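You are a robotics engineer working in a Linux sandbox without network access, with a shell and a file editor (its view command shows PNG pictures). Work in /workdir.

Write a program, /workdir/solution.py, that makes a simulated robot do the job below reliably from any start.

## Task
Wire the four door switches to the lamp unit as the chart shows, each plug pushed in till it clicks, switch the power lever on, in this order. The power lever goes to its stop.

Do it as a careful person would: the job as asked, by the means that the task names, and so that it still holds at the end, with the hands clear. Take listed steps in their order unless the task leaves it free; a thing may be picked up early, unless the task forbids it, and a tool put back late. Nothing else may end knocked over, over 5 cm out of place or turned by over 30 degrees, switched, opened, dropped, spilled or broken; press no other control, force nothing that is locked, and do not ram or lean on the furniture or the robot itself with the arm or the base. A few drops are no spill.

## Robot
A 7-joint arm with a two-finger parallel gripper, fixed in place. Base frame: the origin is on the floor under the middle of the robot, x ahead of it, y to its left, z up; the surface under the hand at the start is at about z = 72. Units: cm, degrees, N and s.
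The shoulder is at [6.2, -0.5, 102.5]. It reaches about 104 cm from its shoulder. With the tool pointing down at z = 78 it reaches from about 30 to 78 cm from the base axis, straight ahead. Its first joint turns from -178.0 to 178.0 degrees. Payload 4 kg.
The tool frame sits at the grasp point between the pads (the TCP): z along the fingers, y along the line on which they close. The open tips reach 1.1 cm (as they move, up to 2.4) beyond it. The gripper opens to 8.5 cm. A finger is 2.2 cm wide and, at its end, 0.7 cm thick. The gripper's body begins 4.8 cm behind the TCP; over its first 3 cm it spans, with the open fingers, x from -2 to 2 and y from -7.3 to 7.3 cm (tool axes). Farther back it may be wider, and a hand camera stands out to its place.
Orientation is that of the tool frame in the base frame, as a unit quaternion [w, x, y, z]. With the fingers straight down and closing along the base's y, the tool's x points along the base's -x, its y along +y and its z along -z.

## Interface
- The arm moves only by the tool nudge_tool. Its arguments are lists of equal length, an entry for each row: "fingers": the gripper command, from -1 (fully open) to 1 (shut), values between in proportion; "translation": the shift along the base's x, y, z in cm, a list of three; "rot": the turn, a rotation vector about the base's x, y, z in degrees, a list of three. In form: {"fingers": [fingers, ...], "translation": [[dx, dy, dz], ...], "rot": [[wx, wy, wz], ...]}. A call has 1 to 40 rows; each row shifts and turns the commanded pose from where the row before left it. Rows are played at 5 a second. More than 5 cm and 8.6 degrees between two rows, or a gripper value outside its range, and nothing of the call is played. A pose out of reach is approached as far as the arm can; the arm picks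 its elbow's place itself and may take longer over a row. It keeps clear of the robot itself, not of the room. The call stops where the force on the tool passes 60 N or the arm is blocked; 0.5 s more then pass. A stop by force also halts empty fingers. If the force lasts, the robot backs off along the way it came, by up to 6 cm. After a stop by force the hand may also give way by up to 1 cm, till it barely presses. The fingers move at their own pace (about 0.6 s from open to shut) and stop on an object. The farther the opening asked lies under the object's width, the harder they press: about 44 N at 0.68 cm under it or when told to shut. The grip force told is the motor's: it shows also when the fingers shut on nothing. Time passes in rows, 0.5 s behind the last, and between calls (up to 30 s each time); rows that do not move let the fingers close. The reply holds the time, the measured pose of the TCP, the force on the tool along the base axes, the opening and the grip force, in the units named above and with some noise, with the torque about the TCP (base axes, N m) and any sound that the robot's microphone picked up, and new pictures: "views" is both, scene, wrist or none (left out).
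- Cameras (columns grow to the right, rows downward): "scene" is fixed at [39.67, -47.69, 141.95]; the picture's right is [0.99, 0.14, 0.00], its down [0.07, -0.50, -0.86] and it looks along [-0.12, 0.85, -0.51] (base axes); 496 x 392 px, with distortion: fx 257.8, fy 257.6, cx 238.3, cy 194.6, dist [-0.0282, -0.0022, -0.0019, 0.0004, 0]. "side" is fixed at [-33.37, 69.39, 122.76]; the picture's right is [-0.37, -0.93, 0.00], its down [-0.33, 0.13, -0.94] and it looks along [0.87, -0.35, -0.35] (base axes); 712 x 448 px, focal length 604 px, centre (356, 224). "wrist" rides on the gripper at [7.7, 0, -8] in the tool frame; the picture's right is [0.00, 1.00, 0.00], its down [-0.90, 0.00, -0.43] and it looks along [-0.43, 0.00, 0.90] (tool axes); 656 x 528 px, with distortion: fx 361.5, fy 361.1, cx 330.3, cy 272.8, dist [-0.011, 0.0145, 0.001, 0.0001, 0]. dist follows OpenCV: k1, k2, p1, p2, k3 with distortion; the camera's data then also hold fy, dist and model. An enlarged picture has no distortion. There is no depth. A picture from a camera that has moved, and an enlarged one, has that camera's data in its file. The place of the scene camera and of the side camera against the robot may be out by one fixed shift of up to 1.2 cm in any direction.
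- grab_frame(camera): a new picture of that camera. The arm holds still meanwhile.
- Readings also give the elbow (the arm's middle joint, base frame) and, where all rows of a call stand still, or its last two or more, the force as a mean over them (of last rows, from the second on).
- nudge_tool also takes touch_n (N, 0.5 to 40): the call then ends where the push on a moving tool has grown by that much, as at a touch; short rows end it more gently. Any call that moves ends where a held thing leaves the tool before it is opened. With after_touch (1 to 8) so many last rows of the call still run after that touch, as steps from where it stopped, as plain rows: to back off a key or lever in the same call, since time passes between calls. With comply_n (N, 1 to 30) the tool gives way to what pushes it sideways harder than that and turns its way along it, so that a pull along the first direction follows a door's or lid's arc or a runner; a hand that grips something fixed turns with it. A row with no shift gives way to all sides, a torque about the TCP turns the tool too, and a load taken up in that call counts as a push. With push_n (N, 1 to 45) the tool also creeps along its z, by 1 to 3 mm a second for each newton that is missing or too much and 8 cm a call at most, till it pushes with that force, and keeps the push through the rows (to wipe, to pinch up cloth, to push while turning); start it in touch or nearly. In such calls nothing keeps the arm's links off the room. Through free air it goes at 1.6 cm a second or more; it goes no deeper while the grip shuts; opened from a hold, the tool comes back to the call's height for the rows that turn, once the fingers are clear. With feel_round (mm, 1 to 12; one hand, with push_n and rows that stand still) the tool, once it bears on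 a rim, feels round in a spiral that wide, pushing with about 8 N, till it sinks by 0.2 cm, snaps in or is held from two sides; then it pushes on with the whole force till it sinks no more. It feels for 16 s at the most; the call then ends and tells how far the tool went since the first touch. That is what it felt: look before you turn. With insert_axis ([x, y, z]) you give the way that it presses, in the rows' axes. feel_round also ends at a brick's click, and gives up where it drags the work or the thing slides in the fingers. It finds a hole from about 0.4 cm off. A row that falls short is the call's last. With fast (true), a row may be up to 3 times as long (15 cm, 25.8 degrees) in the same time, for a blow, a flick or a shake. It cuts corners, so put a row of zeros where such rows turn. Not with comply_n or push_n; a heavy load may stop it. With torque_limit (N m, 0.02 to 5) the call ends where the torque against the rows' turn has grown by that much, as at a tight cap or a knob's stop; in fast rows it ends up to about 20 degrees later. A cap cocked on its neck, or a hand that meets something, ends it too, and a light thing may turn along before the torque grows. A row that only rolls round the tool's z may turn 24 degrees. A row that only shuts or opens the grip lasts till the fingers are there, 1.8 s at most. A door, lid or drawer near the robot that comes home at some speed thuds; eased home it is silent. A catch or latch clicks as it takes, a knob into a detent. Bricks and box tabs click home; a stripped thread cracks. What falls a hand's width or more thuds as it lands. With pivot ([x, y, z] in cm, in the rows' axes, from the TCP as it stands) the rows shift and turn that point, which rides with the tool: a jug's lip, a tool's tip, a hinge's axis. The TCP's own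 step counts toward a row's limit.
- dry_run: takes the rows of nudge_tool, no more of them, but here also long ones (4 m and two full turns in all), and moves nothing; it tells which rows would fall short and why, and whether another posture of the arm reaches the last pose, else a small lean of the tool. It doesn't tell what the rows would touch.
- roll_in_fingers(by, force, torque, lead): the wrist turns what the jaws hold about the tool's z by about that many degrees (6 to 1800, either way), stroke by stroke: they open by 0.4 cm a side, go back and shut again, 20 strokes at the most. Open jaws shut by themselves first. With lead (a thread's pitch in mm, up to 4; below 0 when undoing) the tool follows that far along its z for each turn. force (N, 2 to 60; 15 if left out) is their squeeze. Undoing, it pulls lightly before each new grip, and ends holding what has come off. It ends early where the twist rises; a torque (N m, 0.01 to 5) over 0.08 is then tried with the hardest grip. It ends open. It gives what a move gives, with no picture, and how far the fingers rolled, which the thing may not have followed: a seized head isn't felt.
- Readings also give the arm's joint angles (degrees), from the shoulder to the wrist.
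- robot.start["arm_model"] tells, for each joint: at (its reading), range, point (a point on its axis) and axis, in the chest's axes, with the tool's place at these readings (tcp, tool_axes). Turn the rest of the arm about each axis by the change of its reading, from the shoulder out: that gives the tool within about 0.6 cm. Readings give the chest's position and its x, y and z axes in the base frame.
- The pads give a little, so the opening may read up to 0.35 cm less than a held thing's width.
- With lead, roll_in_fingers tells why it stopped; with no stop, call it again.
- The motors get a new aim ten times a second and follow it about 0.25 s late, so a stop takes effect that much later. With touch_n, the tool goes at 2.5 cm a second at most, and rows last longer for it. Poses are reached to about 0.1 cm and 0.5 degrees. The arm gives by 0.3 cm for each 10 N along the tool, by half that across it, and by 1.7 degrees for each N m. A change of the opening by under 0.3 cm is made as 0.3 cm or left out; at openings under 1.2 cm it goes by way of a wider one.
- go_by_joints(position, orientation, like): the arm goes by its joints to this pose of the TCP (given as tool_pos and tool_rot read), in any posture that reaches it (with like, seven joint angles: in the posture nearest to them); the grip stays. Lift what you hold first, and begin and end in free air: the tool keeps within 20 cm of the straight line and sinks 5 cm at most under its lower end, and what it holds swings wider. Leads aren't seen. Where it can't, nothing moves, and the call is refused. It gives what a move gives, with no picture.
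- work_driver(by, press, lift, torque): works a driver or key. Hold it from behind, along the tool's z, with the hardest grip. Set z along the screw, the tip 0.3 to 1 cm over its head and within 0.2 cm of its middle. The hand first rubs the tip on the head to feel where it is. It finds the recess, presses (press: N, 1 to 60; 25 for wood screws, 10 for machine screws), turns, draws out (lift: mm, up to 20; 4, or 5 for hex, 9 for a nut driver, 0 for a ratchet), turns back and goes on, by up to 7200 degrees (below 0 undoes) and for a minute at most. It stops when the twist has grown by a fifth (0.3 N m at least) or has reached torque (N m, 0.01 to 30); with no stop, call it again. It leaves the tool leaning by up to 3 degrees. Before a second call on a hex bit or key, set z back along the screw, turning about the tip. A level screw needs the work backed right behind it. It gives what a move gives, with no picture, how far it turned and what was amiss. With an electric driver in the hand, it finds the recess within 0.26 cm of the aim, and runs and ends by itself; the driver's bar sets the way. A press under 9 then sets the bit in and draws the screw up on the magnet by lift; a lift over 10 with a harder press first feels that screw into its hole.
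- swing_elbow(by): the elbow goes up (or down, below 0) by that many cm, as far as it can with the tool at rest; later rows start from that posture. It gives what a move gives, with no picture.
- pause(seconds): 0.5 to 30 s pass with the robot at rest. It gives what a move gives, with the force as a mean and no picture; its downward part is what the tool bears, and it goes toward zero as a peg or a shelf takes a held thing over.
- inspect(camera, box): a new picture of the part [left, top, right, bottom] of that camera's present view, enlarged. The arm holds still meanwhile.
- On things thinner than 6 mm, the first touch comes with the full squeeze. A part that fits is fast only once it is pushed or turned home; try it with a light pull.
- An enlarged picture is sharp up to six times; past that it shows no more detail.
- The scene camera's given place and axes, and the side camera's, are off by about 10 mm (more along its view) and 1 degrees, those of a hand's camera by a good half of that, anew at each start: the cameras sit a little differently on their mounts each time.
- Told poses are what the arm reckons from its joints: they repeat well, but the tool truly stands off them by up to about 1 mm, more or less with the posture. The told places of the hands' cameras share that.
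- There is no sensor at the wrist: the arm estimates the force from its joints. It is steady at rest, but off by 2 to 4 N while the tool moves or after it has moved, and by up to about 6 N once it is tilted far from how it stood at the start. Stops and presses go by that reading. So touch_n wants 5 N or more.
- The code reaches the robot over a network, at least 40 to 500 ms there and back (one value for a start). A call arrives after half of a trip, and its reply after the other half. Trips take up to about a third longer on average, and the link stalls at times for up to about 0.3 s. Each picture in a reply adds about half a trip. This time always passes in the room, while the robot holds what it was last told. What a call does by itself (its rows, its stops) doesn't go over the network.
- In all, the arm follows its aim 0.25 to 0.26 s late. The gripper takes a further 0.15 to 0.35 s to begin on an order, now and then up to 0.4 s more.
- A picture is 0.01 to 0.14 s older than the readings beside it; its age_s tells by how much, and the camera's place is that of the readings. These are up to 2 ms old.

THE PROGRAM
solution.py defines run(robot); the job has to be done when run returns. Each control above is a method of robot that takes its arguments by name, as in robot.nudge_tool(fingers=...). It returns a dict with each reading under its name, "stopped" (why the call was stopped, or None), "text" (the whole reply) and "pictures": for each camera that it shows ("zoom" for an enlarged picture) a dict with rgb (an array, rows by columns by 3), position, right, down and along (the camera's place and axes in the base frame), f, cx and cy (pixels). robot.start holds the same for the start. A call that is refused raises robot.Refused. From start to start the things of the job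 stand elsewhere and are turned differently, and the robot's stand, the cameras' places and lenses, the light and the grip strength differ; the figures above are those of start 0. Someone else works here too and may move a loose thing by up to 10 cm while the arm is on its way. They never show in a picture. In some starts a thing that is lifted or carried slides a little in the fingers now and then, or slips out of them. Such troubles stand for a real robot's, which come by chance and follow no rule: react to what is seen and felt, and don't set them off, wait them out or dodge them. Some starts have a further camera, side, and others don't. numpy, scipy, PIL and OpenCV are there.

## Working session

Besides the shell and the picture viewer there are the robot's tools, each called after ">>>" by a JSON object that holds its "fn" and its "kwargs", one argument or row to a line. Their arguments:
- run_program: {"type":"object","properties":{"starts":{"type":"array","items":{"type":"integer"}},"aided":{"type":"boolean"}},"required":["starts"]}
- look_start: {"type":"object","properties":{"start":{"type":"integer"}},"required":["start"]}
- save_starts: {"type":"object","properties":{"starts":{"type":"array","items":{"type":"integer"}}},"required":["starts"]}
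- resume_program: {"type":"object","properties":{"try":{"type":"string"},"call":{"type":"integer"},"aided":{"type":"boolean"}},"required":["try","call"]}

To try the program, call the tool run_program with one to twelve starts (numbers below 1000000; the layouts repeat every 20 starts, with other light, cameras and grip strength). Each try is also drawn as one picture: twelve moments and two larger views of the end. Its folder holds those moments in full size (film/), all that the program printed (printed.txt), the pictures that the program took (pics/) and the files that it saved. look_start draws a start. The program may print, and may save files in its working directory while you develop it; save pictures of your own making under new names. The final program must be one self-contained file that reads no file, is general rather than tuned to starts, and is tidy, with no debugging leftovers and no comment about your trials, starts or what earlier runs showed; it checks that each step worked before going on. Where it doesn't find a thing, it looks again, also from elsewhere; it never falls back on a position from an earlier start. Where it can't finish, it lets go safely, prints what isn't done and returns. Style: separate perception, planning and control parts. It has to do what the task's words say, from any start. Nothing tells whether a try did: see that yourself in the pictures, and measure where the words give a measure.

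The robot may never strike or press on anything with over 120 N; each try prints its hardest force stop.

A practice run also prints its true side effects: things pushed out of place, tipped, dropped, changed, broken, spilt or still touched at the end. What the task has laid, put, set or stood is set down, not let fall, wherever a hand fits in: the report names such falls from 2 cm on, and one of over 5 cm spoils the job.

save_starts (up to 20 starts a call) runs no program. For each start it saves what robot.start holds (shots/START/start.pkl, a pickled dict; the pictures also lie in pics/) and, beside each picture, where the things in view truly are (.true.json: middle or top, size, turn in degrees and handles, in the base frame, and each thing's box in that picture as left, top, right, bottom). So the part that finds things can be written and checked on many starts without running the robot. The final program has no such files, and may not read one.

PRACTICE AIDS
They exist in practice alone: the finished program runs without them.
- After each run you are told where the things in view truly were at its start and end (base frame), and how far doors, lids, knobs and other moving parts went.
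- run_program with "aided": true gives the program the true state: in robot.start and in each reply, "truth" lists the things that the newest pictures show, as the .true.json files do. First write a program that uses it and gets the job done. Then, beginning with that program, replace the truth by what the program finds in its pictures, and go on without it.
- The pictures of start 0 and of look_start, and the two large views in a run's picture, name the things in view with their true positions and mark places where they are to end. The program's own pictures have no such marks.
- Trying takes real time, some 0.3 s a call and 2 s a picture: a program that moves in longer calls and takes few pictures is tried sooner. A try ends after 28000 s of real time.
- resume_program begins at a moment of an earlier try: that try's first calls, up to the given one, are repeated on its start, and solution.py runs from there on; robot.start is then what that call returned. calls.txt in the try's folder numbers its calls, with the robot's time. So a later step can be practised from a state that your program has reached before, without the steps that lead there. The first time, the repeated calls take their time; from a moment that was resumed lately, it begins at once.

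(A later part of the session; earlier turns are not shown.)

```bash
cd /workdir; cat src/p4_plan.py
```

```text
# ======================================================================================
# Planning
# ======================================================================================

TRAVEL_Z = 15.0         # the TCP's height at which the empty hand clears all on the bench
CARRY_Z = 3.5           # a carried plug's height
HURDLE_Z = 8.0          # its height over the cords that hang from the sockets
LANE_Y = -6.5           # where plugs are carried along the fronts of the boxes
READY_Y = -8.5          # where a plug is looked at before it goes in
LEG = 15.0              # from a loose plug to the bend in its lead
ARCH = 0.35             # how high a plug goes over its own cord, as a share of the height that keeps it taut
FOLLOW = 0.6            # how far a carried plug turns with its cord
PAD_SETBACK = 0.45      # the pads' middle lies this far behind the middle of a plug's body
PINCH_OPENING = 1.7
ROLLS = (0, 8, -8, 14, -14, 20, -20)
PINCH_LEANS = sorted(product((0, 8, -8, 15, -15, 22, -22, 28), (0, 8, -8), (0, 22, -22)),      # pitch, roll, skew
                     key=lambda lean: np.abs(lean) @ (1.0, 2.2, 0.6))
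WRIST_REACH = (25.6, 70.5)
YAW_LIMIT = 168.0


class Joints:
    """A model of the arm's joints, which the robot always moves as little as it can."""
    ELBOW = 3
    ELBOW_BOUNDS = np.array([-4.5, -999.0, 100.0])      # it stays ahead of the robot's body and above the bench

    def __init__(self, start):
        model, chest, origin = start["arm_model"], np.array(start["chest axes"]), np.array(start["chest position"])
        self.zero, self.limits = np.array(model["at"]), np.array(model["range"])
        self.points, self.tcp = model["point"] @ chest + origin, model["tcp"] @ chest + origin
        self.axes, self.tool_axes = model["axis"] @ chest, (model["tool_axes"] @ chest).T

    def place(self, postures):
        """For each posture: the TCP, the tool's axes, and the joints' points and axes."""
        turn, shift = np.tile(np.eye(3), (len(postures), 1, 1)), np.zeros((len(postures), 3))
        points, axes = [], []
        for point, axis, angles in zip(self.points, self.axes, np.radians(postures - self.zero).T):
            points.append(turn @ point + shift)
            axes.append(turn @ axis)
            turn = turn @ Rot.from_rotvec(np.outer(angles, axis)).as_matrix()
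            shift = points[-1] - turn @ point
        return turn @ self.tcp + shift, turn @ self.tool_axes, np.stack(points, 1), np.stack(axes, 1)

    def approach(self, postures, pos, rot, steps):
        """The postures moved towards a pose of the base frame, and the room left to their limits in degrees."""
        for _ in range(steps):
            tcp, tool, points, axes = self.place(postures)
            miss = np.c_[(pos - tcp) / 30, (rot * Rot.from_matrix(tool).inv()).as_rotvec()]
            effect = np.concatenate([np.cross(axes, tcp[:, None] - points) / 30, axes], -1)
            change = (effect @ np.linalg.solve(effect.transpose(0, 2, 1) @ effect + 1e-4 * np.eye(6), miss[..., None]))
            postures = postures + np.degrees(change[..., 0] / np.maximum(1, 2 * norm(change[..., 0]))[:, None])
        room = np.minimum(postures - self.limits[:, 0], self.limits[:, 1] - postures)
        lost = (norm(miss) > 0.03) | (room[:, self.ELBOW] < 0.5)
        room[:, self.ELBOW] = 2 * (points[:, self.ELBOW] - self.ELBOW_BOUNDS).min(1)
        return postures, np.where(lost, -np.inf, room.min(1))

    def leeway(self, postures, frame, way):
        """For each posture, the least room to the limits while the tool follows the way."""
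        least = np.inf
        for pose in way:
            postures, room = self.approach(postures, frame.outer(pose.pos), frame.rot * pose.rot, 3)
            least = np.minimum(least, room)
        return least

    def postures(self, frame, pose):
        """A spread of postures that put the tool at the pose."""
        seeds = np.random.default_rng(0).uniform(*self.limits.T, (400, 7))
        target = frame.outer(pose.pos), frame.rot * pose.rot
        postures, room = self.approach(wrap(self.approach(seeds, *target, 30)[0]), *target, 1)
        return postures[room > 5]


def way_through(start, path, step, turn):
    """Poses from the start through the path, at most that many cm and degrees apart."""
    way = [start]
    for goal in path:
        angles = np.array([[pose.yaw, pose.pitch, pose.roll] for pose in (way[-1], goal)])
        count = int(max(norm(goal.pos - way[-1].pos) / step, norm(angles[1] - angles[0]) / turn)) + 1
        way += [Pose(pos, *angle) for pos, angle in
                zip(np.linspace(way[-1].pos, goal.pos, count + 1)[1:], np.linspace(*angles, count + 1)[1:])]
    return way


def overhead(start, goal):
    """The path up, over and down from one pose to another."""
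    return [pose.at_height(max(pose.pos[2], TRAVEL_Z)) for pose in (start, goal)] + [goal]


def reach_margin(station, pose):
    """By how many cm the wrist is neither too near the shoulder nor too far from it."""
    distance = norm(station.frame.outer(pose.outer(vec(0, 0, -TOOL_LENGTH))) - SHOULDER)
    return min(distance - WRIST_REACH[0], WRIST_REACH[1] - distance)


def looking_at(station, target, distance, yaw=0.0, pitch=0.0):
    """The pose from which the hand camera looks at the target, leaning more if the arm is too short."""
    for lean in np.arange(pitch, 46.0, 5.0):
        pose = Pose(np.zeros(3), yaw, lean)
        pose = replace(pose, pos=target - pose.outer(CAMERA_PLACE + distance * CAMERA_AXIS))
        if reach_margin(station, pose) > 1.0:
            break
    return pose


def calibration_poses(station):
    """Frontal views of each box first, then slanted ones, then one of both boxes."""
    fronts = [box.origin + SOCKET_Z * UP for box in sorted(station.boxes.values(), key=lambda b: b.origin[0])]
    poses = [looking_at(station, front, 23, 0, 10) for front in fronts]
    poses += [looking_at(station, fronts[side], 23, yaw, pitch)
              for side, yaw, pitch in ((1, -40, 30), (1, 40, 0), (0, 40, 30), (0, -40, 0))]
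    return poses + [looking_at(station, np.mean(fronts, 0), 31, 0, 10)]


def overview_targets(station):
    left, right = station.row_span()
    return [vec(left + 3, -8), vec(right - 4, -8), vec(left - 5, 11), vec(right + 4, 11),
            vec((left + right) / 2, -8), vec((left + right) / 2, 15)]


def wiring_order(wiring, scene, station):
    """Leads in front of the boxes come first, so that later ones lie on top; then the shorter run."""
    def rank(colour):
        behind = any(plug.pos[1] > 0 for plug in scene.plugs[colour][:2])
        return behind, norm(np.subtract(*[station.socket(*place) for place in wiring[colour].items()]))

    return sorted(wiring, key=rank)


def hand_points(opening):
    """Points on the surface of the fingers, the gripper's body, the wrist and the camera (tool frame)."""
    outline = finger_outline(opening)
    levels = np.arange(outline[0, 3], outline[-1, 3], -0.4)
    half, outer = (np.interp(-levels, -outline[:, 3], outline[:, column]) for column in (0, 2))
    points = [np.stack([x * half, y * outer, levels], -1) for x, y in product((-1, 0, 1), (-1, -0.5, 0, 0.5, 1))]
    circle = ahead(np.arange(0, 360, 30))
    points += [circle * (3.9 if z > -13 else 4.9) + z * UP for z in np.arange(-7.8, -36, -2.0)]
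    points += [corners((x, -2, -10.5), (x + 2, 2, -5.8)) for x in (3.7, 5.7, 7.7)]
    return np.concatenate(points + [corners((-6.5, -2, -13), (-4, 2, -8))])


def box_distance(points, low, high):
    """Signed distance from points to a box with these corners, in as many dimensions as the points have."""
    size = points.shape[-1]
    beyond = np.maximum(low[:size] - points, points - high[:size])
    return norm(np.maximum(beyond, 0)) + np.minimum(beyond.max(-1), 0)


def plug_distance(points, middle, yaw):
    """Distance on the table from points to the axis of a lying plug."""
    offset, axis = (points - middle)[..., :2], ahead(yaw)[..., :2]
    return norm(offset - np.clip((offset * axis).sum(-1), -BODY[1] / 2, BODY[1] / 2 + 0.6)[..., None] * axis)


class Room:
    """What the hand must keep clear of while it handles one lead: boxes, clutter and the other leads."""
    LOW_CLUTTER = 4.6       # height taken for clutter near the boxes; farther back it is taken as tall
    TALL_FROM_Y = 18.0

    def __init__(self, station, scene, filled, colour, places):
        self.station, self.scene, self.colour, self.places = station, scene, colour, places
        self.boxes = station.solids()
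        sockets = [station.socket(*place) for place in filled]
        self.solids = self.boxes + [(at - vec(0.8, 4.5, SOCKET_Z), at + vec(0.8, 0, 0.7)) for at in sockets]
        self.wired = [at[0] for at in sockets]
        self.wired_by_others = [at[0] for at, owner in zip(sockets, filled.values()) if owner != colour]
        self.anchor = next((at - (BOOT_END + BODY[1] / 2) * ahead(0)       # where its cord leaves a plug that is in
                            for at, owner in zip(sockets, filled.values()) if owner == colour), None)
        tall = scene.sheet.points[..., 1] > self.TALL_FROM_Y
        self.low, self.tall = (scene.sheet.distances(scene.clutter * part > 0.5) for part in (~tall, tall))

    @cached_property
    def foreign(self):
        """Distances to the other leads."""
        sheet = self.scene.sheet
        seen = mosaic(self.scene.views, sheet, lambda v: v.sample(other_leads(v, self.colour), sheet.points + 0.3 * UP))
        return sheet.distances(seen > 0.3)

    @staticmethod
    def from_cords(points, sockets_x):
        """Distance on the table from the strip in which the cords of these sockets hang."""
        if not sockets_x:
            return np.full(points.shape[:-1], 99.0)
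        return box_distance(points[..., :2], vec(min(sockets_x), -14), vec(max(sockets_x), 0))

    def clearance(self, pose, opening):
        points = pose.outer(hand_points(opening))
        low, tall = (self.scene.sheet.read(distances, points, 99.0) for distances in (self.low, self.tall))
        gaps = [box_distance(points, *solid) for solid in self.solids]
        gaps += [np.maximum(low, points[:, 2] - self.LOW_CLUTTER), np.maximum(tall, points[:, 2] - 28)]
        return np.min(gaps)

    def in_the_way(self, plug):
        """Whether a plug in front of the boxes lies too near the hanging cords or a wall."""
        return self.station.in_front(plug.pos) and (self.from_cords(plug.pos, self.wired_by_others) < 4.5
                                                    or plan_grasp(self, plug) is None)

    def snags(self, points):
        """Which of the points on the table lie by a cord that hangs from a socket."""
        near_cord = self.scene.sheet.read(self.foreign, points, 99.0) < 1.8
        return near_cord & (self.from_cords(points, self.wired_by_others) < 4)

    def allows(self, pose, opening, margin=0.35):
        return (abs(pose.yaw) <= YAW_LIMIT and reach_margin(self.station, pose) > 0
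                and reach_margin(self.station, pose.at_height(TRAVEL_Z)) > -1
                and self.clearance(pose, opening) > margin)

    def trouble(self, middles, yaws, neighbours):
        """Roughly by how many cm plugs lying like this would miss being easy to pick up."""
        def around(half, back, front):
            return np.stack([middles + (x * ahead(yaws - 90) + y * ahead(yaws))[..., :2]
                             for x, y in product((-half, 0, half), (back, front))])

        def worst(gaps, wanted):
            return np.maximum(wanted - gaps.min(0), 0)

        hand, fingers, read = around(4.6, -2.5, 1.5), around(2.0, -1.3, 0.8), self.scene.sheet.read
        radius = norm(middles - 4 * ahead(yaws)[..., :2] - self.station.frame.inner(SHOULDER)[:2])
        return (np.maximum(radius - 65, 0) + np.maximum(27 - radius, 0)
                + np.maximum(np.abs(wrap(yaws)) - 115, 0) / 15
                + 3 * np.maximum(self.station.edge + 4 - middles[..., 1], 0)
                + worst(np.min([box_distance(hand, *solid) for solid in self.solids], 0), 1.8)
                + worst(read(np.minimum(self.low, self.tall - 3), fingers), 2.5)
                + worst(read(self.foreign, fingers, 99.0), 1.2)
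                + 0.4 * worst(self.from_cords(fingers, self.wired_by_others), 5.0)
                + sum(1.5 * worst(plug_distance(fingers, *neighbour), 2.2) for neighbour in neighbours))


@dataclass(frozen=True)
class Grasp:
    pose: Pose
    opening: float


def fingers_on(point, yaw, pitch, tip_height, roll=0.0, opening=0.0):
    """The pose whose axis runs through the point, with the fingertips' lowest edge at that height."""
    pose, half = Pose(np.zeros(3), yaw, pitch, roll), vec(1.0, opening / 2 + 0.7)
    lowest = pose.outer(corners(-half, half) + fingertip_reach(BODY[0]) * UP)[:, 2].min()
    axis = pose.outer(UP)
    return replace(pose, pos=point + axis * (tip_height - lowest - point[2]) / axis[2])


def grasp_of(plug, pitch, roll, opening, tip_height=0.15):
    """Leaning fingers take a plug by its top edge on one side and low down on the other, and leave it unturned."""
    point = plug.along(-PAD_SETBACK) + abs(roll) / 90 * UP
    tip_height += plug.pos[2] - BODY[2] / 2 - abs(roll) / 200
    return Grasp(fingers_on(point, plug.yaw, pitch + 0.7 * plug.pitch, tip_height, roll, opening), opening)


def plug_in_socket(station, place, short):
    """The pose of a plug that is that far short of being home in a socket."""
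    yaw = station.boxes[place[0]].yaw
    return Plug(station.socket(*place) - (BODY[1] / 2 + short) * ahead(yaw), yaw)


def grasp_in_socket(plug):
    return fingers_on(plug.along(-PAD_SETBACK), plug.yaw, 10, SOCKET_Z - 0.55)


def fingers_clear(pose, opening, plugs):
    """Whether the fingertips come down beside all of these plugs."""
    tips = pose.outer([(x, side * (opening / 2 + y), fingertip_reach(opening) - 0.5)
                       for x, y, side in product((-1.1, 0, 1.1), (0, 0.8), (-1, 1))])
    return all(plug_distance(tips, plug.pos, plug.yaw).min() > BODY[0] / 2 + 0.1 for plug in plugs)


def plan_grasp(room, plug, rolls=ROLLS):
    """A grasp from which the plug can go straight into a socket, leaning away from a wall if need be; or None."""
    for roll, pitch, opening in product(rolls, (10, 15, 5, 20, 25, 0, 30), (3.0, 2.3)):
        grasp = grasp_of(plug, pitch, roll, opening)
        hold = Hold.of(grasp.pose, plug)
        if ((opening < 2.5 or abs(roll) < 10) and fingers_clear(grasp.pose, opening, room.scene.others(plug))
                and room.allows(grasp.pose, opening)
                and all(reach_margin(room.station, before_socket(room.station, place, hold, 1.0)) > 0
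                        for place in room.places)):
            return grasp
    return None


def awkwardness(plug, grasp):
    """Ranks the ways to a lead: upright fingers on a plug that shows plainly come first."""
    return abs(grasp.pose.roll) / 20 + abs(grasp.pose.pitch - 10) / 60 - plug.match


def plan_pinch(room, point, yaw):
    """A pose for pinching the cord that runs through the point along that yaw, or None."""
    plugs = [plug for plugs in room.scene.plugs.values() for plug in plugs]
    headings = sorted((wrap(yaw), wrap(yaw + 180)), key=abs)
    for (pitch, roll, skew), heading in product(PINCH_LEANS, headings):
        lowest = point * FLAT + CORD_RADIUS * UP + np.clip(pitch / 25, -0.8, 0.8) * ahead(heading + skew)
        pose = fingers_on(lowest, heading + skew, pitch, 0.0, roll, 2 * CORD_RADIUS)
        if room.allows(pose, PINCH_OPENING, 0.5) and fingers_clear(pose, PINCH_OPENING, plugs):
            return pose
    return None


def trailed(chain, pulls, solids):
    """Where a chain of points ends up when its first point is pulled straight by each of these shifts."""
    lengths = norm(np.diff(chain, axis=0))
    points = np.repeat(chain[:, None], len(pulls), 1)
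    for share in np.linspace(0, 1, 17)[1:]:
        points[0] = chain[0] + share * pulls
        for index, length in enumerate(lengths, 1):
            link = points[index] - points[index - 1]
            moved = points[index - 1] + link * np.minimum(1, length / (norm(link) + 1e-9))[:, None]
            for low, high in solids:
                exits = np.c_[low[:2] - 0.5 - moved, high[:2] + 0.5 - moved]
                inside = np.flatnonzero((exits[:, :2] < 0).all(1) & (exits[:, 2:] > 0).all(1))
                way = np.abs(exits[inside]).argmin(1)
                moved[inside, way % 2] += exits[inside, way]
            points[index] = moved
    return points


def dragged_plug(plug, cord, pulls, solids):
    """Middles and yaws of a plug after its cord, given from the plug outwards, is pulled at the far end."""
    chain = np.concatenate([cord[:0:-3], [plug.along(-BOOT_END), plug.along(1.2)]])[:, :2]
    hitch, tail = trailed(chain, pulls, solids)[-2:]
    yaws = yaw_of(tail - hitch)
    return hitch + BOOT_END * ahead(yaws)[:, :2], yaws


@dataclass(frozen=True)
class Drag:
    point: np.ndarray       # on the cord
    yaw: float              # of the cord there
    pull: np.ndarray

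    def path(self, pinch):
        lifted = pinch.moved(1.8 * UP)
        return [lifted, lifted.moved(self.pull), pinch.moved(self.pull + 0.6 * UP)]


def plan_drag(room, aim, plug, cord, partner, tried):
    """The pull on the cord that best frees the plug for the aim's room. The cord ends in a lying plug or a socket."""
    ways = np.array([length * ahead(yaw) for length in (4, 6, 9, 12, 16, 21) for yaw in range(0, 360, 20)])
    footprints, shares = room.boxes[::2], np.linspace(0.1, 1, 14)[:, None, None]
    standing = [(other.pos[:2], other.yaw) for other in room.scene.others(plug) if other is not partner]
    options = []
    for index in range(4, min(len(cord) - 2, 56), 3):
        point, yaw = cord[index], yaw_of(cord[index + 2] - cord[index - 2])
        pose = plan_pinch(room, point, yaw)
        if pose is None:
            continue
        other_leg = norm(cord[np.abs(np.arange(len(cord)) - index) > 10] - point).min(initial=99.0)
        crowding = max(2.2 - min(room.scene.sheet.read(room.foreign, point[None], 99.0)[0], other_leg + 0.6), 0)
        run = norm(np.diff(cord[:index + 1], axis=0)).sum()
        middles, yaws = dragged_plug(plug, cord[:index + 1], ways[:, :2], footprints)
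        cost = 0.04 * norm(ways) + 0.06 * run + 1.5 * sum(norm(point - earlier) < 2.5 for earlier in tried)
        cost += 4 * crowding + 0.03 * norm(middles - vec(np.mean(room.station.row_span()), -10)[:2])
        cost += 8 * room.snags(point + shares * ways).any(0) + 99 * (norm(middles - plug.pos[:2]) < 1.5)
        cost += 3 * room.snags(plug.pos[:2] + shares * (middles - plug.pos[:2])).any(0)
        for start in [point, plug.pos] + ([] if partner is None else [partner.pos]):
            cost += 8 * (room.scene.sheet.read(room.low, start + shares * (point + ways - start), 99.0) < 1.5).any(0)
        cost += room.station.beyond_row(point[0] + ways[:, 0], 7.0)
        for pushed in [plug] + ([] if partner is None else [partner]):      # a stiff cord can push a plug along
            x, y, _ = (pushed.pos + ways).T
            astray = np.maximum(room.station.edge + 3 - y, 0) + room.station.beyond_row(x, 8.0)
            cost += 2 * astray * (ways @ ahead(pushed.yaw) > 0)
        beside = []
        if partner is not None:
            beside = [dragged_plug(partner, cord[index:][::-1], ways[:, :2], footprints)]
            cost += 0.25 * aim.trouble(*beside[0], [])
        if room.anchor is not None:
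            cost += 99 * (norm((point + ways - room.anchor) * FLAT) > CORD_LENGTH - run)
        cost += aim.trouble(middles, yaws, standing + beside) + 99 * (point[1] + ways[:, 1] < room.station.edge + 2)
        options += [(value, pose, Drag(point, yaw, way)) for value, way in zip(cost, ways) if value < 60]
    for _, pose, drag in sorted(options, key=lambda option: option[0])[:400]:
        lifted, *rest = drag.path(pose)
        if all(room.allows(step, 0.5, 0.5) for step in way_through(lifted, rest, 2.5, 90)[::-1]):
            return drag
    return None


@dataclass(frozen=True)
class Hold:
    """How a plug sits in the hand: its middle in the tool frame, and the tool's lean at which it is level."""
    offset: np.ndarray
    pitch: float
    roll: float

    @classmethod
    def of(cls, pose, plug):
        return cls(pose.inner(plug.pos) * vec(1, 0, 1), pose.pitch - plug.pitch, pose.roll - plug.roll)

    def plug_at(self, pose):
        return Plug(pose.outer(self.offset), pose.yaw, pose.pitch - self.pitch, pose.roll - self.roll)

    def pose_for(self, middle, yaw, tilt=0.0, upright=False):
        pose = Pose(np.zeros(3), yaw, self.pitch + tilt, 0.0 if upright else self.roll)
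        return replace(pose, pos=middle - pose.outer(self.offset))


def before_socket(station, place, hold, gap):
    """The pose that puts the held plug's nose this far in front of a socket."""
    yaw = station.boxes[place[0]].yaw
    return hold.pose_for(station.socket(*place) - (NOSE_TIP + gap) * ahead(yaw), yaw)


def way_round(station, start, goal, lane, towing):
    """Points on the table that lead round the boxes to a goal in front; widely, if a second plug is in tow."""
    left, right = station.row_span()
    x, y = start[:2]
    stops = [(x, y)]
    if y > -4 and not station.in_front(start):
        end, outward = (left, -1) if x < (left + right) / 2 else (right, 1)
        if left - 2 < x < right + 2 and y > BOX_SIZE[1]:
            stops.append((end + 5 * outward, BOX_SIZE[1] + 4))
        stops.append((end + 8 * outward, station.edge + 4.5) if towing else (end + 5.5 * outward, -7.0))
    x, y = stops[-1]
    if abs(goal[0] - x) > 10:
        stops += [(x + share * (goal[0] - x), lane) for share in (0.3, 0.8)]
    stops = np.array([vec(*stop) for stop in stops] + [goal * FLAT])
    return stops[np.r_[True, norm(np.diff(stops, axis=0)) > 1.0]]


def carrying(room, hold, point, yaws, lift=0.0):
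    """The pose that holds the plug over a point, at the first of the yaws in reach and over what is wired."""
    height = max(lift, CARRY_Z + (HURDLE_Z - CARRY_Z) * ramp(room.from_cords(point, room.wired), 9.0, 4.0))
    poses = (hold.pose_for(point + z * UP, yaw, tilt, upright=True)
             for z, yaw, tilt in product(np.arange(height, 15.0, 1.5), yaws, (0, -6, 6, -12, 12, -20, -28)))
    clear = (pose for pose in poses if reach_margin(room.station, pose) > 0 and room.clearance(pose, BODY[0]) > 1.4)
    return next(clear, hold.pose_for(point + HURDLE_Z * UP, yaws[-1], upright=True))


def off_the_wall(plug, hold):
    """Where a plug that leaning fingers have taken from beside a wall has to go for them to come upright."""
    return plug.pos + (plug.roll + hold.roll) / 6 * ahead(plug.yaw - 90)


def carry_route(room, hold, plug, goal, goal_yaw):
    """Poses that carry a plug without folding its cord: up and over where it has to come back along it."""
    lane = LANE_Y if room.station.in_front(plug.pos) else READY_Y - 3
    stops = way_round(room.station, off_the_wall(plug, hold), goal, lane, room.anchor is None)
    points = np.concatenate([stops[:1]] + [np.linspace(start, end, int(norm(end - start) / 2.5) + 2)[1:]
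                                           for start, end in zip(stops, stops[1:])])
    bend, route = plug.along(-LEG) * FLAT, [carrying(room, hold, stops[0], [plug.yaw])]
    for point in points[1:]:
        leg = point - bend
        bend = point - leg * min(1.0, LEG / norm(leg))
        lift = ARCH * np.sqrt(max(LEG ** 2 - norm(leg) ** 2, 0.0))
        if room.anchor is not None:
            lift = min(lift, np.sqrt(max((CORD_LENGTH - 8) ** 2 - norm(point - room.anchor) ** 2, 0.0)))
        last, slant = route[-1].yaw, np.degrees(np.arcsin(np.sin(np.radians(yaw_of(leg) - goal_yaw))))
        outward = goal_yaw + FOLLOW * slant * min(1.0, norm(leg) / LEG)
        route.append(carrying(room, hold, point, np.linspace(np.clip(outward, last - 22, last + 22), last, 3), lift))
    return route + [carrying(room, hold, stops[-1], [goal_yaw])]


def route_to_socket(room, hold, plug, place):
    """The route along the lane to the front of a socket."""
    goal = vec(room.station.socket(*place)[0], READY_Y)
    return carry_route(room, hold, plug, goal, room.station.boxes[place[0]].yaw)


def aloft(station, hold, point, yaw):
    """The pose that holds the plug at a point in the air, leaning as much as the arm needs to reach it."""
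    bearing = np.radians(yaw_of(point - station.frame.inner(SHOULDER)) - yaw)
    for lean in range(0, 75, 3):
        pose = Pose(np.zeros(3), yaw, hold.pitch + lean * np.cos(bearing), hold.roll + lean * np.sin(bearing))
        pose = replace(pose, pos=point - pose.outer(hold.offset))
        if reach_margin(station, pose) > 3:
            break
    return pose


@dataclass(frozen=True)
class Layout:
    """Where a lead's first plug goes, and the spot in the lane on which its second plug is to lie meanwhile.

    The twist turns the hanging lead about the vertical, which decides on which face the second plug lands.
    """
    place: tuple
    spot: np.ndarray
    twist: float

    def route(self, room, hold, plug, partner):
        """Hoist the lead over the partner until it hangs free, then lay it out taut along the lane."""
        station, goal = room.station, vec(room.station.socket(*self.place)[0], READY_Y)
        heading, yaw = yaw_of(goal - self.spot), np.clip(plug.yaw, -90, 90)
        way, height = ahead(heading), TAUT + (16 if max(plug.pos[1], partner[1]) > -1 else 9)
        lifted = carrying(room, hold, off_the_wall(plug, hold) * FLAT, [plug.yaw], HURDLE_Z)
        tops = np.array([partner * FLAT + TRAIL * ahead(yaw), self.spot + (TRAIL - 2) * ahead(heading + self.twist)])
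        tops += height * UP
        stops = [*zip(np.linspace(hold.plug_at(lifted).pos + 3 * UP, tops[0], 6), np.linspace(plug.yaw, yaw, 6)),
                 *zip(np.linspace(*tops, 6)[1:], np.linspace(yaw, heading + self.twist, 6)[1:])]
        for rise in np.linspace(78, 14, 9):
            turned = heading + self.twist * ramp(rise, 22, 62)
            arc = TAUT * (np.cos(np.radians(rise)) * way + np.sin(np.radians(rise)) * UP)
            stops.append((self.spot + arc + (TRAIL - 2) * (ahead(turned) - way), turned))
        return ([lifted] + [aloft(station, hold, *stop) for stop in stops]
                + [carrying(room, hold, goal, [station.boxes[self.place[0]].yaw])])


def layouts(room, places, tried, twist):
    """The best layout for each socket and either way along the lane, the best first; unlike those tried."""
    neighbours = [(plug.pos[:2], plug.yaw) for colour, plugs in room.scene.plugs.items() for plug in plugs
                  if colour != room.colour]
    spans, ys = (grid.ravel() for grid in np.meshgrid(np.arange(20, 33.1, 1.0), np.arange(-13, -8.9, 1.0)))
    options = []
    for place, side in product(places, (-1, 1)):
        spots = np.stack([room.station.socket(*place)[0] + side * spans, ys, 0 * ys], -1)
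        cost = room.trouble(spots[:, :2], np.full(len(ys), -90.0 * side), neighbours)
        cost += 0.1 * np.abs(spans - 31) + 0.15 * np.abs(ys + 11) + room.station.beyond_row(spots[:, 0], 5.0)
        cost += sum(2 * ramp(norm(spots - earlier.spot), 8.0, 2.0) for earlier in tried)
        options.append((cost.min(), Layout(place, spots[cost.argmin()], twist)))
    return [layout for _, layout in sorted(options, key=lambda option: option[0])]


def approach_to(station, place, hold, start):
    """The path from the end of the route to just before the socket."""
    ready = before_socket(station, place, hold, 1.0)
    over = ready.at_height(max(start.pos[2], ready.pos[2] + 2))
    return [start.at_height(over.pos[2]), over, ready]


def spot_to_lay(room, plug, distance):
    """A free place, and a yaw, for laying a held plug down about that far away."""
    left, right = room.station.row_span()
    x, y, yaws = (grid.ravel() for grid in np.meshgrid(np.arange(left - 10, right + 9, 1.5), np.arange(-14.5, -5, 1.5),
                                                       np.arange(-100, 101, 25)))
    spots = np.stack([x, y, 0 * x], -1)
    cost = room.trouble(spots[:, :2], yaws, [(other.pos[:2], other.yaw) for other in room.scene.others(plug)])
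    cost += 0.1 * np.abs(norm((spots - plug.pos) * FLAT) - distance) + 0.004 * np.abs(yaws - plug.yaw)
    if room.anchor is not None:
        span = norm((spots - BOOT_END * ahead(yaws) - room.anchor) * FLAT)
        cost += 99 * (span > CORD_LENGTH - 4) + 0.2 * np.maximum(span - 24, 0) + 0.01 * np.abs(yaws)
    return spots[cost.argmin()], yaws[cost.argmin()]
```

```bash
cd /workdir; cat src/p5_arm.py
```

```text
# ======================================================================================
# Control: the arm
# ======================================================================================

OPEN, SHUT = 8.5, 0.0


class Arm:
    """Moves the tool through poses of the bench frame and takes its pictures."""

    def __init__(self, robot):
        self.robot, self.station = robot, None
        self.reading = robot.start
        self.opening = OPEN
        self.last_shot = self.shot()
        self.joints = Joints(robot.start)
        self.clicked = False            # whether a plug was heard to go home
        self.popped = False             # whether one was heard to come out of its socket

    @property
    def tool_rot(self):
        return Rot.from_quat(np.roll(self.reading["tool_rot"], -1))

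    @property
    def pose(self):
        frame = self.station.frame
        yaw, roll, pitch = (frame.rot.inv() * self.tool_rot * FINGERS_DOWN.inv()).as_euler("ZYX", degrees=True)
        return Pose(frame.inner(self.reading["tool_pos"]), yaw, pitch, roll)

    @property
    def width(self):
        return self.reading["grip_width"]

    @property
    def force(self):
        return self.station.frame.rot.inv().apply(self.reading.get("mean force", self.reading["ft_force"]))

    @property
    def stopped(self):
        return bool(self.reading["stopped"])

    def heard(self, sound):
        return any(sound in line for line in self.reading["text"].splitlines() if line.startswith("heard"))

    def is_at(self, pose, within=0.5):
        return norm(self.pose.pos - pose.pos) < within and (pose.rot * self.pose.rot.inv()).magnitude() < 0.05

    def advance(self, start, yaw):
        """How far the tool has come from a pose along that yaw."""
        return (self.pose.pos - start.pos) @ ahead(yaw)

    def shot(self, picture=None):
        picture = self.reading["pictures"]["wrist"] if picture is None else picture
        return Shot(picture, np.array(self.reading["tool_pos"], float), self.tool_rot, self.width)

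    def rows(self, path, step, turn=7.2):
        """Rows of (shift, turn) in the base frame that lead from the present pose through the path."""
        way, to_base = way_through(self.pose, path, step, turn), self.station.frame.rot
        return [(to_base.apply(b.pos - a.pos), to_base.apply((b.rot * a.rot.inv()).as_rotvec(degrees=True)))
                for a, b in zip(way, way[1:])]

    def play(self, rows, **options):
        for first in range(0, len(rows), 40):
            shifts, turns = np.transpose(rows[first:first + 40], (1, 0, 2)).tolist()
            self.reading = self.robot.nudge_tool(fingers=[1 - 2 * self.opening / OPEN] * len(shifts),
                                                 translation=shifts, rot=turns, **options)
            self.clicked |= self.heard("snap")
            self.popped |= self.heard("pop")
            if self.stopped or "out of reach" in self.reading["text"]:
                break

    def move(self, *path, step=4.0, **options):
        self.play(self.rows(path, step), **options)

    def shift(self, by, step, **options):
        """Shift the commanded pose, whatever load the tool is under."""
        count = int(norm(by) / step) + 1
        self.play([(self.station.frame.rot.apply(by) / count, np.zeros(3))] * count, **options)

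    def push(self, way, length, force):
        """Push along a way until the force has grown by that much, and ease off."""
        start = self.pose.pos
        self.shift(length * way, 0.15, touch_n=force)
        unspent = length - (self.pose.pos - start) @ way
        if not self.stopped and unspent > 0.6:
            self.shift((0.4 - unspent) * way, 0.3)

    def rest(self, rows=1, **options):
        self.play([(np.zeros(3), np.zeros(3))] * rows, **options)

    def settle(self, pose):
        """Close in on a pose. The corrections are damped, as the joints overshoot on tiny steps."""
        self.move(pose, step=1.0)
        for _ in range(2):
            if not self.is_at(pose, 0.06):
                self.play([(0.6 * shift, 0.6 * turn) for shift, turn in self.rows([pose], 1.0)])

    def grip(self, opening):
        self.opening = opening
        self.rest(3)

    def look(self):
        self.rest(views="wrist")
        self.last_shot = self.shot()
        return View(self.last_shot, self.station)

    def look_closely(self, point_in_tool, zoom):
        """An enlarged view around a point that rides with the tool."""
        shot = self.last_shot
        view = View(shot, self.station)
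        pixel = view.project(self.station.frame.inner(shot.tool_pos + shot.tool_rot.apply(point_in_tool)))
        half = view.size / zoom / 2
        pixel = np.clip(pixel, half, view.size - half)
        reply = self.robot.inspect(camera="wrist", box=[int(edge) for edge in (*(pixel - half), *(pixel + half))])
        return View(self.shot(reply["pictures"]["zoom"]), self.station)

    def can_follow(self, path):
        """Whether the robot says that it can go over to the path and along it from its present posture."""
        path = path[::1 + len(path) // 26] + path[-1:]
        shifts, turns = np.transpose(self.rows(overhead(self.pose, path[0]) + path, 99.0, 90.0), (1, 0, 2)).tolist()
        try:
            reply = self.robot.dry_run(fingers=[0] * len(shifts), translation=shifts, rot=turns)
        except self.robot.Refused:
            return True
        return "would fall short" not in reply

    def prepare(self, path):
        """Change the arm's posture if its joints could not follow the path; tells whether they can now."""
        def leeway(postures, start):
            return self.joints.leeway(postures, frame, way_through(start, overhead(start, path[0]) + path, 5.0, 15.0))

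        frame, angles = self.station.frame, np.array([self.reading["joint angles"]], float)
        present = leeway(angles, self.pose)[0] if self.can_follow(path) else -np.inf
        if present > 10:
            return True
        home = Pose(vec(frame.inner(SHOULDER)[0], self.station.edge + 8, 36))
        postures = self.joints.postures(frame, home)
        room = leeway(postures, home)
        merit = np.minimum(room, 30) - 0.03 * norm(postures - angles)
        better = [postures[index] for index in np.argsort(-merit) if room[index] > max(present + 4, 0)]
        if better:
            self.move(self.pose.at_height(max(self.pose.pos[2], TRAVEL_Z)), step=3.0)
            self.move(home)
        taken = []
        for posture in better[:40]:
            untried = len(taken) < 3 and all(norm(posture - other) > 60 for other in taken)
            if untried and self.take_posture(home, posture):
                if self.can_follow(path):
                    return True
                taken.append(posture)
        return self.can_follow(path)

    def take_posture(self, pose, angles):
        frame = self.station.frame
        try:
            self.reading = self.robot.go_by_joints(
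                position=frame.outer(pose.pos).tolist(), like=angles.tolist(),
                orientation=np.roll((frame.rot * pose.rot).as_quat(), 1).tolist())
        except self.robot.Refused:
            return False
        return True

    def travel(self, goal, opening=OPEN, then=()):
        """Take the empty hand up, over and down to a pose, ready for the path to follow; tells whether it is."""
        if not self.prepare([goal, *then]) and then:
            return False
        raised, *rest = overhead(self.pose, goal)
        if not self.is_at(raised):
            self.move(raised, step=3.0)
        self.opening = opening
        self.move(*rest)
        return self.is_at(goal)
```

```bash
cd /workdir; cat src/p6_job.py
```

```text
# ======================================================================================
# Control: the job
# ======================================================================================

class Job:
    AIMS = (((0, 0), (0, 0.22), (0.22, 0), (-0.22, 0), (0, -0.22)),      # sideways and up: two rounds to find a hole
            ((0, 0), (0.16, 0.16), (-0.16, 0.16), (0.16, -0.16), (-0.16, -0.16)))
    TWISTS = (0, -50, 50)               # to try in turn while plugs land on their sides

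    def __init__(self, robot):
        self.arm = Arm(robot)
        self.scene = None
        self.wiring = None
        self.filled = {}                # (box, index) -> colour
        self.last_seen = {}             # colour -> where its loose plugs last lay
        self.on_side = {colour: [] for colour in COLOURS}       # where its plugs were found on their sides
        self.layouts = {colour: [] for colour in COLOURS}       # how its lead has been laid out so far
        self.switched_on = False

    @property
    def station(self):
        return self.arm.station

    def room(self, colour, planned=()):
        """The room for handling a lead, as it is or as it will be once the planned leads are in."""
        filled = {place: other for other in planned for place in self.wiring[other].items()}
        return Room(self.station, self.scene, {**filled, **self.filled}, colour, self.open_places(colour))

    def view_from(self, pose):
        self.arm.travel(pose)
        return self.arm.look()

    def open_places(self, colour):
        return [place for place in self.wiring[colour].items() if place not in self.filled]

    # ---- finding out where things are

    def find_station(self):
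        start = self.arm.robot.start
        frame = find_bench([self.arm.last_shot] + [self.arm.shot(picture) for picture in start["pictures"].values()])
        if frame is None:
            raise GiveUp("the bench was not found")
        self.arm.station = Station(frame)
        boxes = {}
        for x, y, z in ((0, 8, 36), (0, 14, 28), (-18, 10, 32), (18, 10, 32), (-32, 6, 36), (32, 6, 36)):
            boxes.update(find_boxes(self.view_from(Pose(vec(x, y, z)))))
            if len(boxes) == 2:
                self.arm.station = centred_on_lamp(Station(frame, boxes))
                return
        raise GiveUp("the lamp unit and the door switches were not found")

    def measure_sockets(self):
        """Calibrate on the sockets; returns the writing over each of them."""
        survey = self.arm.last_shot
        for tolerance in (0.08, 0.13, 0.2):
            shots = [self.view_from(pose).shot for pose in calibration_poses(self.station)]
            self.arm.station, misfit = calibrate(self.station, shots + [survey])
            if misfit < tolerance:
                names = sorted(self.station.boxes, key=lambda name: self.station.boxes[name].origin[0])
                fronts = {name: View(shot, self.station) for name, shot in zip(names, shots)}
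                self.station.tint = colour_cast(fronts["lamp"])
                return {name: socket_labels(view, name) for name, view in fronts.items()}
        raise GiveUp("the sockets could not be measured")

    def read_wiring(self, labels):
        middle = np.mean(self.station.row_span())
        for shift, distance in ((0, 52), (-12, 54), (12, 54), (0, 44), (-24, 54), (24, 54)):
            view = self.view_from(looking_at(self.station, vec(middle + shift, 34, 16), distance, 0, 40))
            self.wiring = read_chart(view, labels)
            if self.wiring:
                return
        raise GiveUp("the chart could not be read")

    def overview(self, target):
        self.scene.add(self.view_from(looking_at(self.station, target, 34, 0, -10)))

    def survey_table(self):
        self.scene = Scene.empty(self.station)
        for target in overview_targets(self.station)[:4]:
            self.overview(target)
        self.note_plugs()

    def note_plugs(self):
        self.last_seen.update({colour: np.mean([plug.pos for plug in plugs[:2]], 0)
                               for colour, plugs in self.scene.plugs.items() if plugs})

    def loose_plugs(self, colour):
        """The plugs of that colour on the table, leaving out what is really a plug in its socket."""
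        def in_socket(plug):
            sockets = [self.station.socket(*place) for place, owner in self.filled.items() if owner == colour]
            return any(norm(np.cross(socket - 1.3 * vec(0, 1) - view.pos, plug.pos - view.pos))
                       < 1.5 * norm(plug.pos - view.pos) for socket in sockets for view in self.scene.views)

        plugs = [plug for plug in self.scene.plugs[colour] if not in_socket(plug)]
        return plugs[:len(self.open_places(colour))]

    def search(self, colour):
        """Look afresh for the lead's loose plugs, from one place after another until all are seen."""
        self.scene = self.scene.renewed()
        near = self.last_seen.get(colour, np.zeros(3))
        for target in sorted(overview_targets(self.station), key=lambda target: norm(target - near)):
            self.overview(target)
            plugs = self.loose_plugs(colour)
            if len(plugs) == len(self.open_places(colour)) and plugs[-1].match > 0.7:
                break
        self.note_plugs()
        return plugs

    # ---- handling a lead

    def lower_onto(self, pose):
        """Bring the fingertips down to a pose, gently for the last part; tells how far above it they stopped."""
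        self.arm.move(pose.moved(6 * UP), step=3.0)
        self.arm.move(pose.moved(1.6 * UP), step=1.0, touch_n=12)
        if not self.arm.stopped:
            self.arm.move(pose, step=0.25, touch_n=7)
        return self.arm.pose.pos[2] - pose.pos[2]

    def let_go(self, opening):
        self.arm.grip(opening)
        self.arm.move(self.arm.pose.at_height(TRAVEL_Z), step=2.0)

    def pick(self, room, plug, grasp, path):
        """Grip a lying plug after a close look, ready for the path to follow. Returns the hold, or None."""
        arm, pitch, roll = self.arm, grasp.pose.pitch, grasp.pose.roll
        if not arm.travel(grasp.pose.at_height(TRAVEL_Z), grasp.opening, [grasp.pose, *path]):
            return None
        view = arm.look()
        seen = refine_plug(view, room.colour, plug)
        if seen.match < 0.6 or norm(seen.pos - plug.pos) > 1.2:
            return None
        grasp = grasp_of(seen, pitch, roll, grasp.opening)
        if between_fingers(view, room.colour, grasp.pose, grasp.opening):
            grasp = grasp_of(seen, pitch, roll, grasp.opening, tip_height=0.5 - abs(roll) / 80)
        if room.clearance(grasp.pose, grasp.opening) < 0.1:
            return None
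        if self.lower_onto(grasp.pose) < 0.5:
            if arm.stopped:
                arm.shift(0.15 * UP, 0.2)
            arm.grip(SHUT)
            if BODY[2] - 0.15 < arm.width < BODY[0] + 0.25:
                return Hold.of(arm.pose, seen)
        self.let_go(grasp.opening)
        return None

    @property
    def holding(self):
        return self.arm.width > BODY[2] - 0.3

    def carry(self, route):
        """Tells whether the held plug came all the way. Where its cord snags, the hand gives way."""
        arm = self.arm
        arm.move(*route, step=2.0, touch_n=14)
        if arm.stopped:
            nearest = np.argmin([norm(pose.pos - arm.pose.pos) for pose in route])
            arm.move(route[max(nearest - 1, 0)], step=1.0, touch_n=14)
        return arm.is_at(route[-1])

    def checked_hold(self, room, hold, place):
        """The hold as a close look shows it, or None if the plug cannot go into the socket from it."""
        pose = self.arm.pose
        seen = self.holding and held_plug(self.arm.look_closely(hold.offset, 2.6), room.colour, hold.plug_at(pose))
        if not seen:
            return None
        hold = Hold.of(pose, seen)
        home = before_socket(self.station, place, hold, -NOSE[1])
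        fits = reach_margin(self.station, home) > -1 and room.clearance(home, BODY[0]) > 0.05
        return hold if fits and abs(hold.roll) < 15 else None       # one held by its edges would be pushed out

    def put_down(self, colour, hold):
        arm = self.arm
        plug = hold.plug_at(arm.pose)
        if self.holding:
            low = hold.pose_for(plug.pos * FLAT + BODY[2] / 2 * UP, plug.yaw, min(plug.pitch, 0) / 2, upright=True)
            arm.move(low.moved(1.5 * UP), step=1.0, touch_n=12)
            arm.move(low, step=0.3, touch_n=7)
        self.let_go(3.0)
        self.last_seen[colour] = plug.pos

    def lay_aside(self, room, hold, aim, distance):
        """Lay the held plug down about that far away, where it will be easy to pick up in the aim's room."""
        if self.holding:
            plug = hold.plug_at(self.arm.pose)
            spot = spot_to_lay(aim, plug, distance)
            self.carry(carry_route(room, hold, plug, *spot))
        self.put_down(room.colour, hold)

    def insert(self, place, hold, aims):
        """Feel for the socket with the held plug and push; tells whether the plug has gone into it at all."""
        arm, yaw = self.arm, self.station.boxes[place[0]].yaw
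        for sideways, up in aims:
            ready = before_socket(self.station, place, hold, 0.5).moved(sideways * ahead(yaw - 90) + up * UP)
            arm.settle(ready)
            arm.clicked = False
            arm.shift(2.2 * ahead(yaw), 0.12, touch_n=11)
            if not arm.clicked and self.holding and arm.advance(ready, yaw) > 0.83:
                arm.push(ahead(yaw), 4.0, 32)
            if arm.clicked or not self.holding or arm.advance(ready, yaw) > 2.0:
                return True
            arm.shift(-(arm.advance(ready, yaw) + 0.2) * ahead(yaw), 0.2)
        return False

    def grip_in_socket(self, plug):
        """Grip a plug that sticks in a socket. Returns the hold, or None."""
        pose = grasp_in_socket(plug)
        if self.arm.travel(pose.at_height(TRAVEL_Z), 2.8, [pose]) and self.lower_onto(pose) < 0.5:
            self.arm.grip(SHUT)
            if self.holding:
                return Hold.of(self.arm.pose, plug)
        return None

    def push_home(self, place, short):
        """Take a fresh grip on a plug that is that far short of home and push; tells whether it clicked."""
        plug = plug_in_socket(self.station, place, short)
        self.arm.clicked = False
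        if self.grip_in_socket(plug):
            self.arm.push(ahead(plug.yaw), 4.0, 36)
        self.let_go(2.8)
        return self.arm.clicked

    def deliver(self, room, hold, route, place):
        """Carry the held plug along the route and push it home; tells whether it is in."""
        arm = self.arm
        for aims in self.AIMS:
            checked = self.carry(route) and self.checked_hold(room, hold, place)
            if not checked:
                break
            hold, approach = checked, approach_to(self.station, place, checked, arm.pose)
            arm.move(*approach, step=1.0, touch_n=14)
            if self.insert(place, hold, aims):
                self.let_go(2.8)
                self.filled[place] = room.colour
                if not arm.clicked:
                    self.check_sockets()
                return place in self.filled
            route = [*approach[::-1], route[-1]]
        self.lay_aside(room, hold, room, 4.0)
        return False

    def plug_in(self, room, plug, grasp, place, route_for):
        """Pick a plug up, take it along the route for its hold and push it home; tells whether it is in."""
        arm, hold = self.arm, Hold.of(grasp.pose, plug)
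        route = route_for(hold, plug)
        hold = self.pick(room, plug, grasp, route + approach_to(self.station, place, hold, route[-1]))
        if hold is None:
            return False
        if arm.width < BODY[0] - 0.09:
            self.on_side[room.colour].append(plug.pos)
            self.let_go(grasp.opening)
            return False
        return self.deliver(room, hold, route_for(hold, hold.plug_at(arm.pose)), place)

    def choose_layout(self, room, pose, plug, partner):
        """The best layout that the arm can follow from that grip on the plug, or None."""
        hold, tried = Hold.of(pose, plug), self.layouts[room.colour]
        twist = self.TWISTS[len(self.on_side[room.colour]) % len(self.TWISTS)]
        for layout in layouts(room, self.wiring[room.colour].items(), tried, twist):
            route = layout.route(room, hold, plug, partner)
            if self.arm.prepare([pose, *route, *approach_to(self.station, layout.place, hold, route[-1])]):
                tried.append(layout)
                return layout
        return None

    def plug_in_first(self, room, plug, grasp, partner):
        layout = self.choose_layout(room, grasp.pose, plug, partner)
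        if layout is None or not self.plug_in(room, plug, grasp, layout.place,
                                              lambda hold, held: layout.route(room, hold, held, partner)):
            return False
        self.last_seen[room.colour] = layout.spot
        return True

    def plug_in_second(self, room, plug, grasp):
        place, = room.places
        return self.plug_in(room, plug, grasp, place, lambda hold, held: route_to_socket(room, hold, held, place))

    def start_over(self, colour, partner):
        """Pull out the lead's one seated plug and lay the lead out anew, as its other plug is not to be had."""
        arm, place = self.arm, next(place for place, owner in self.filled.items() if owner == colour)
        del self.filled[place]
        room = self.room(colour)
        seated, drawn = (plug_in_socket(self.station, place, short) for short in (0.0, 5.0))
        layout = self.choose_layout(room, grasp_in_socket(drawn), drawn, partner)
        hold = layout and self.grip_in_socket(seated)
        if hold:
            arm.shift(drawn.pos - seated.pos, 0.3, touch_n=30)
            arm.popped = False
            if self.holding and not arm.stopped:
                self.deliver(room, hold, layout.route(room, hold, drawn, partner), layout.place)
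                self.last_seen[colour] = layout.spot
                return
        self.let_go(2.8)
        self.filled[place] = colour
        self.check_sockets()

    def lay_out_anew(self, room, plug, grasp, partner):
        """Lay the lead out by a plug that is of no use for a socket as it lies, to get at its other plug."""
        layout = self.choose_layout(room, grasp.pose, plug, partner)
        hold = layout and self.pick(room, plug, grasp, layout.route(room, Hold.of(grasp.pose, plug), plug, partner))
        if hold:
            self.carry(layout.route(room, hold, plug, partner))
            self.lay_aside(room, hold, room, 4.0)

    def move_aside(self, room, aim, plug, grasp):
        """Pick a plug up and lay it down where it suits the aim's room, drawing the rest of its lead along."""
        spot = spot_to_lay(aim, plug, 15.0)
        hold = self.pick(room, plug, grasp, carry_route(room, Hold.of(grasp.pose, plug), plug, *spot))
        if hold is not None:
            self.lay_aside(room, hold, aim, 15.0)

    def drag(self, room, drag):
        """Pinch the cord, pull it along just over the table and let it go."""
        arm, pose = self.arm, plan_pinch(room, drag.point, drag.yaw)
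        if not arm.travel(pose.at_height(TRAVEL_Z), PINCH_OPENING, [pose, *drag.path(pose)]):
            return
        view = arm.look()
        found = locate_cord(view, room.colour, drag.point, drag.yaw)
        pose = found and plan_pinch(room, *found)
        if not pose or between_fingers(view, room.colour, pose, PINCH_OPENING):
            return
        arm.move(pose.at_height(TRAVEL_Z))
        if self.lower_onto(pose.moved(-0.2 * UP)) < 0.7:
            arm.shift(0.12 * UP, 0.2)
            arm.grip(SHUT)
            if 0.08 < arm.width < 0.6:
                arm.move(*drag.path(arm.pose), step=1.2)
        self.let_go(PINCH_OPENING)

    def free(self, colour, plug, plugs, tried, planned=()):
        """Pull on the cord so that the plug comes to lie where it can be picked up; tells whether there was a way."""
        partner = next((other for other in plugs if other is not plug), None)
        self.overview(plug.along(-8) * FLAT)
        room, aim = self.room(colour), self.room(colour, planned)
        cord = trace_cord(self.scene.cord(colour), self.scene.sheet, plug.along(-BOOT_END), plug.yaw + 180)
        drag = plan_drag(room, aim, plug, cord, partner, tried)
        if drag is not None:
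            tried.append(drag.point)
            self.drag(room, drag)
            self.last_seen[colour] = plug.pos + drag.pull / 2
        return drag is not None

    def make_way(self, colour, planned):
        """Bring a lead's plugs out from where the planned leads will hang over them."""
        tried, plugs = [], self.loose_plugs(colour)
        for attempt in range(4):
            room, aim = self.room(colour), self.room(colour, planned)
            awkward = [plug for plug in plugs if aim.in_the_way(plug)]
            if not awkward:
                return
            grasps = ((plug, plan_grasp(room, plug)) for plug in awkward + (plugs if attempt == 0 else []))
            movable = next(((plug, grasp) for plug, grasp in grasps if grasp), None)
            if movable:
                self.move_aside(room, aim, *movable)
            else:
                self.free(colour, awkward[0], plugs, tried, planned)
            plugs = self.search(colour)

    def wire(self, colour):
        def times_at(plug, places):
            return sum(norm(plug.pos - place) < 1.2 for place in places)

        def partner_of(plug):
            return next((other.pos for other in plugs if other is not plug), plug.pos)

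        tried, failures = [], []
        for _ in range(12):
            if self.arm.popped:
                self.check_sockets()
            if not self.open_places(colour):
                return
            plugs = self.search(colour)
            room = self.room(colour)
            grasps = [(plug, plan_grasp(room, plug)) for plug in plugs if times_at(plug, failures) < 2]
            grasps = sorted((option for option in grasps if option[1]), key=lambda option: awkwardness(*option))
            flat = [(plug, grasp) for plug, grasp in grasps if not times_at(plug, self.on_side[colour][-2:])]
            if flat:
                plug, grasp = flat[0]
                if not (self.plug_in_second(room, plug, grasp) if len(room.places) == 1
                        else self.plug_in_first(room, plug, grasp, partner_of(plug))):
                    failures.append(plug.pos)
            elif len(room.places) == 1:
                over_the_edge = vec(self.last_seen[colour][0], self.station.edge - 2)
                self.start_over(colour, plugs[0].pos if plugs else over_the_edge)
            elif grasps:
                failures.append(grasps[0][0].pos)
                self.lay_out_anew(room, *grasps[0], partner_of(grasps[0][0]))
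            elif not any(self.free(colour, plug, plugs, tried) for plug in plugs):
                return

    def check_sockets(self):
        """Look at every plug that should be in, press home those that stand out and strike off those that are gone."""
        self.arm.popped = False
        for name, box in self.station.boxes.items():
            doubtful, front = [place for place in self.filled if place[0] == name], box.outer(vec(0, -2, SOCKET_Z))
            for turn, pitch in ((0, -10), (30, 0), (-30, 0)):
                if not doubtful:
                    break
                view = self.view_from(looking_at(self.station, front, 24, box.yaw + turn, pitch))
                for place in list(doubtful):
                    depth, showing = seated_depth(view, self.filled[place], self.station.socket(*place), box.yaw)
                    if showing > 0.45 and (depth < 0.3 or (depth < 1.1 and self.push_home(place, depth))):
                        doubtful.remove(place)
            for place in doubtful:
                self.last_seen[self.filled.pop(place)] = self.station.socket(*place)

    # ---- the lever

    def switch_on(self):
        arm = self.arm
        start = Pose(LEVER_PIVOT + vec(-3.4, 0, 4.0))
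        for _ in range(3):
            arm.travel(start.at_height(TRAVEL_Z), SHUT, [start, start.moved(vec(3.3, 0))])
            arm.move(start, step=0.5, touch_n=7)
            arm.shift(vec(3.3, 0), 0.1, touch_n=9)
            arm.shift(vec(-1.0, 0), 0.3)
            lean = lever_lean(self.view_from(looking_at(self.station, LEVER_PIVOT + 2.3 * UP, 22, 0, -15)))
            if lean is not None and lean > 0.5:
                self.switched_on = True
                return

    def withdraw(self):
        """Set down whatever is held and take the hand up."""
        if self.station is None:
            return
        if self.arm.opening == SHUT and self.arm.width > 0.1:
            self.arm.move(self.arm.pose.at_height(3.0), step=0.5, touch_n=7)
        self.let_go(3.0)

    def unwired(self):
        return [colour for colour in COLOURS if self.wiring is None or self.open_places(colour)]

    def run(self):
        self.find_station()
        self.read_wiring(self.measure_sockets())
        self.survey_table()
        order = wiring_order(self.wiring, self.scene, self.station)
        for rank, colour in enumerate(order[1:], 1):
            self.make_way(colour, order[:rank])
        for _ in range(3):
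            for colour in order:
                self.wire(colour)
            self.check_sockets()
            if not self.unwired():
                self.switch_on()
                return


def run(robot):
    job = Job(robot)
    try:
        job.run()
    except (GiveUp, robot.Refused) as reason:
        print("Stopped:", reason)
        job.withdraw()
    for colour in job.unwired():
        print(f"Not done: the {colour} lead is not plugged in at both ends.")
    if not job.switched_on:
        print("Not done: the power is not switched on.")
```

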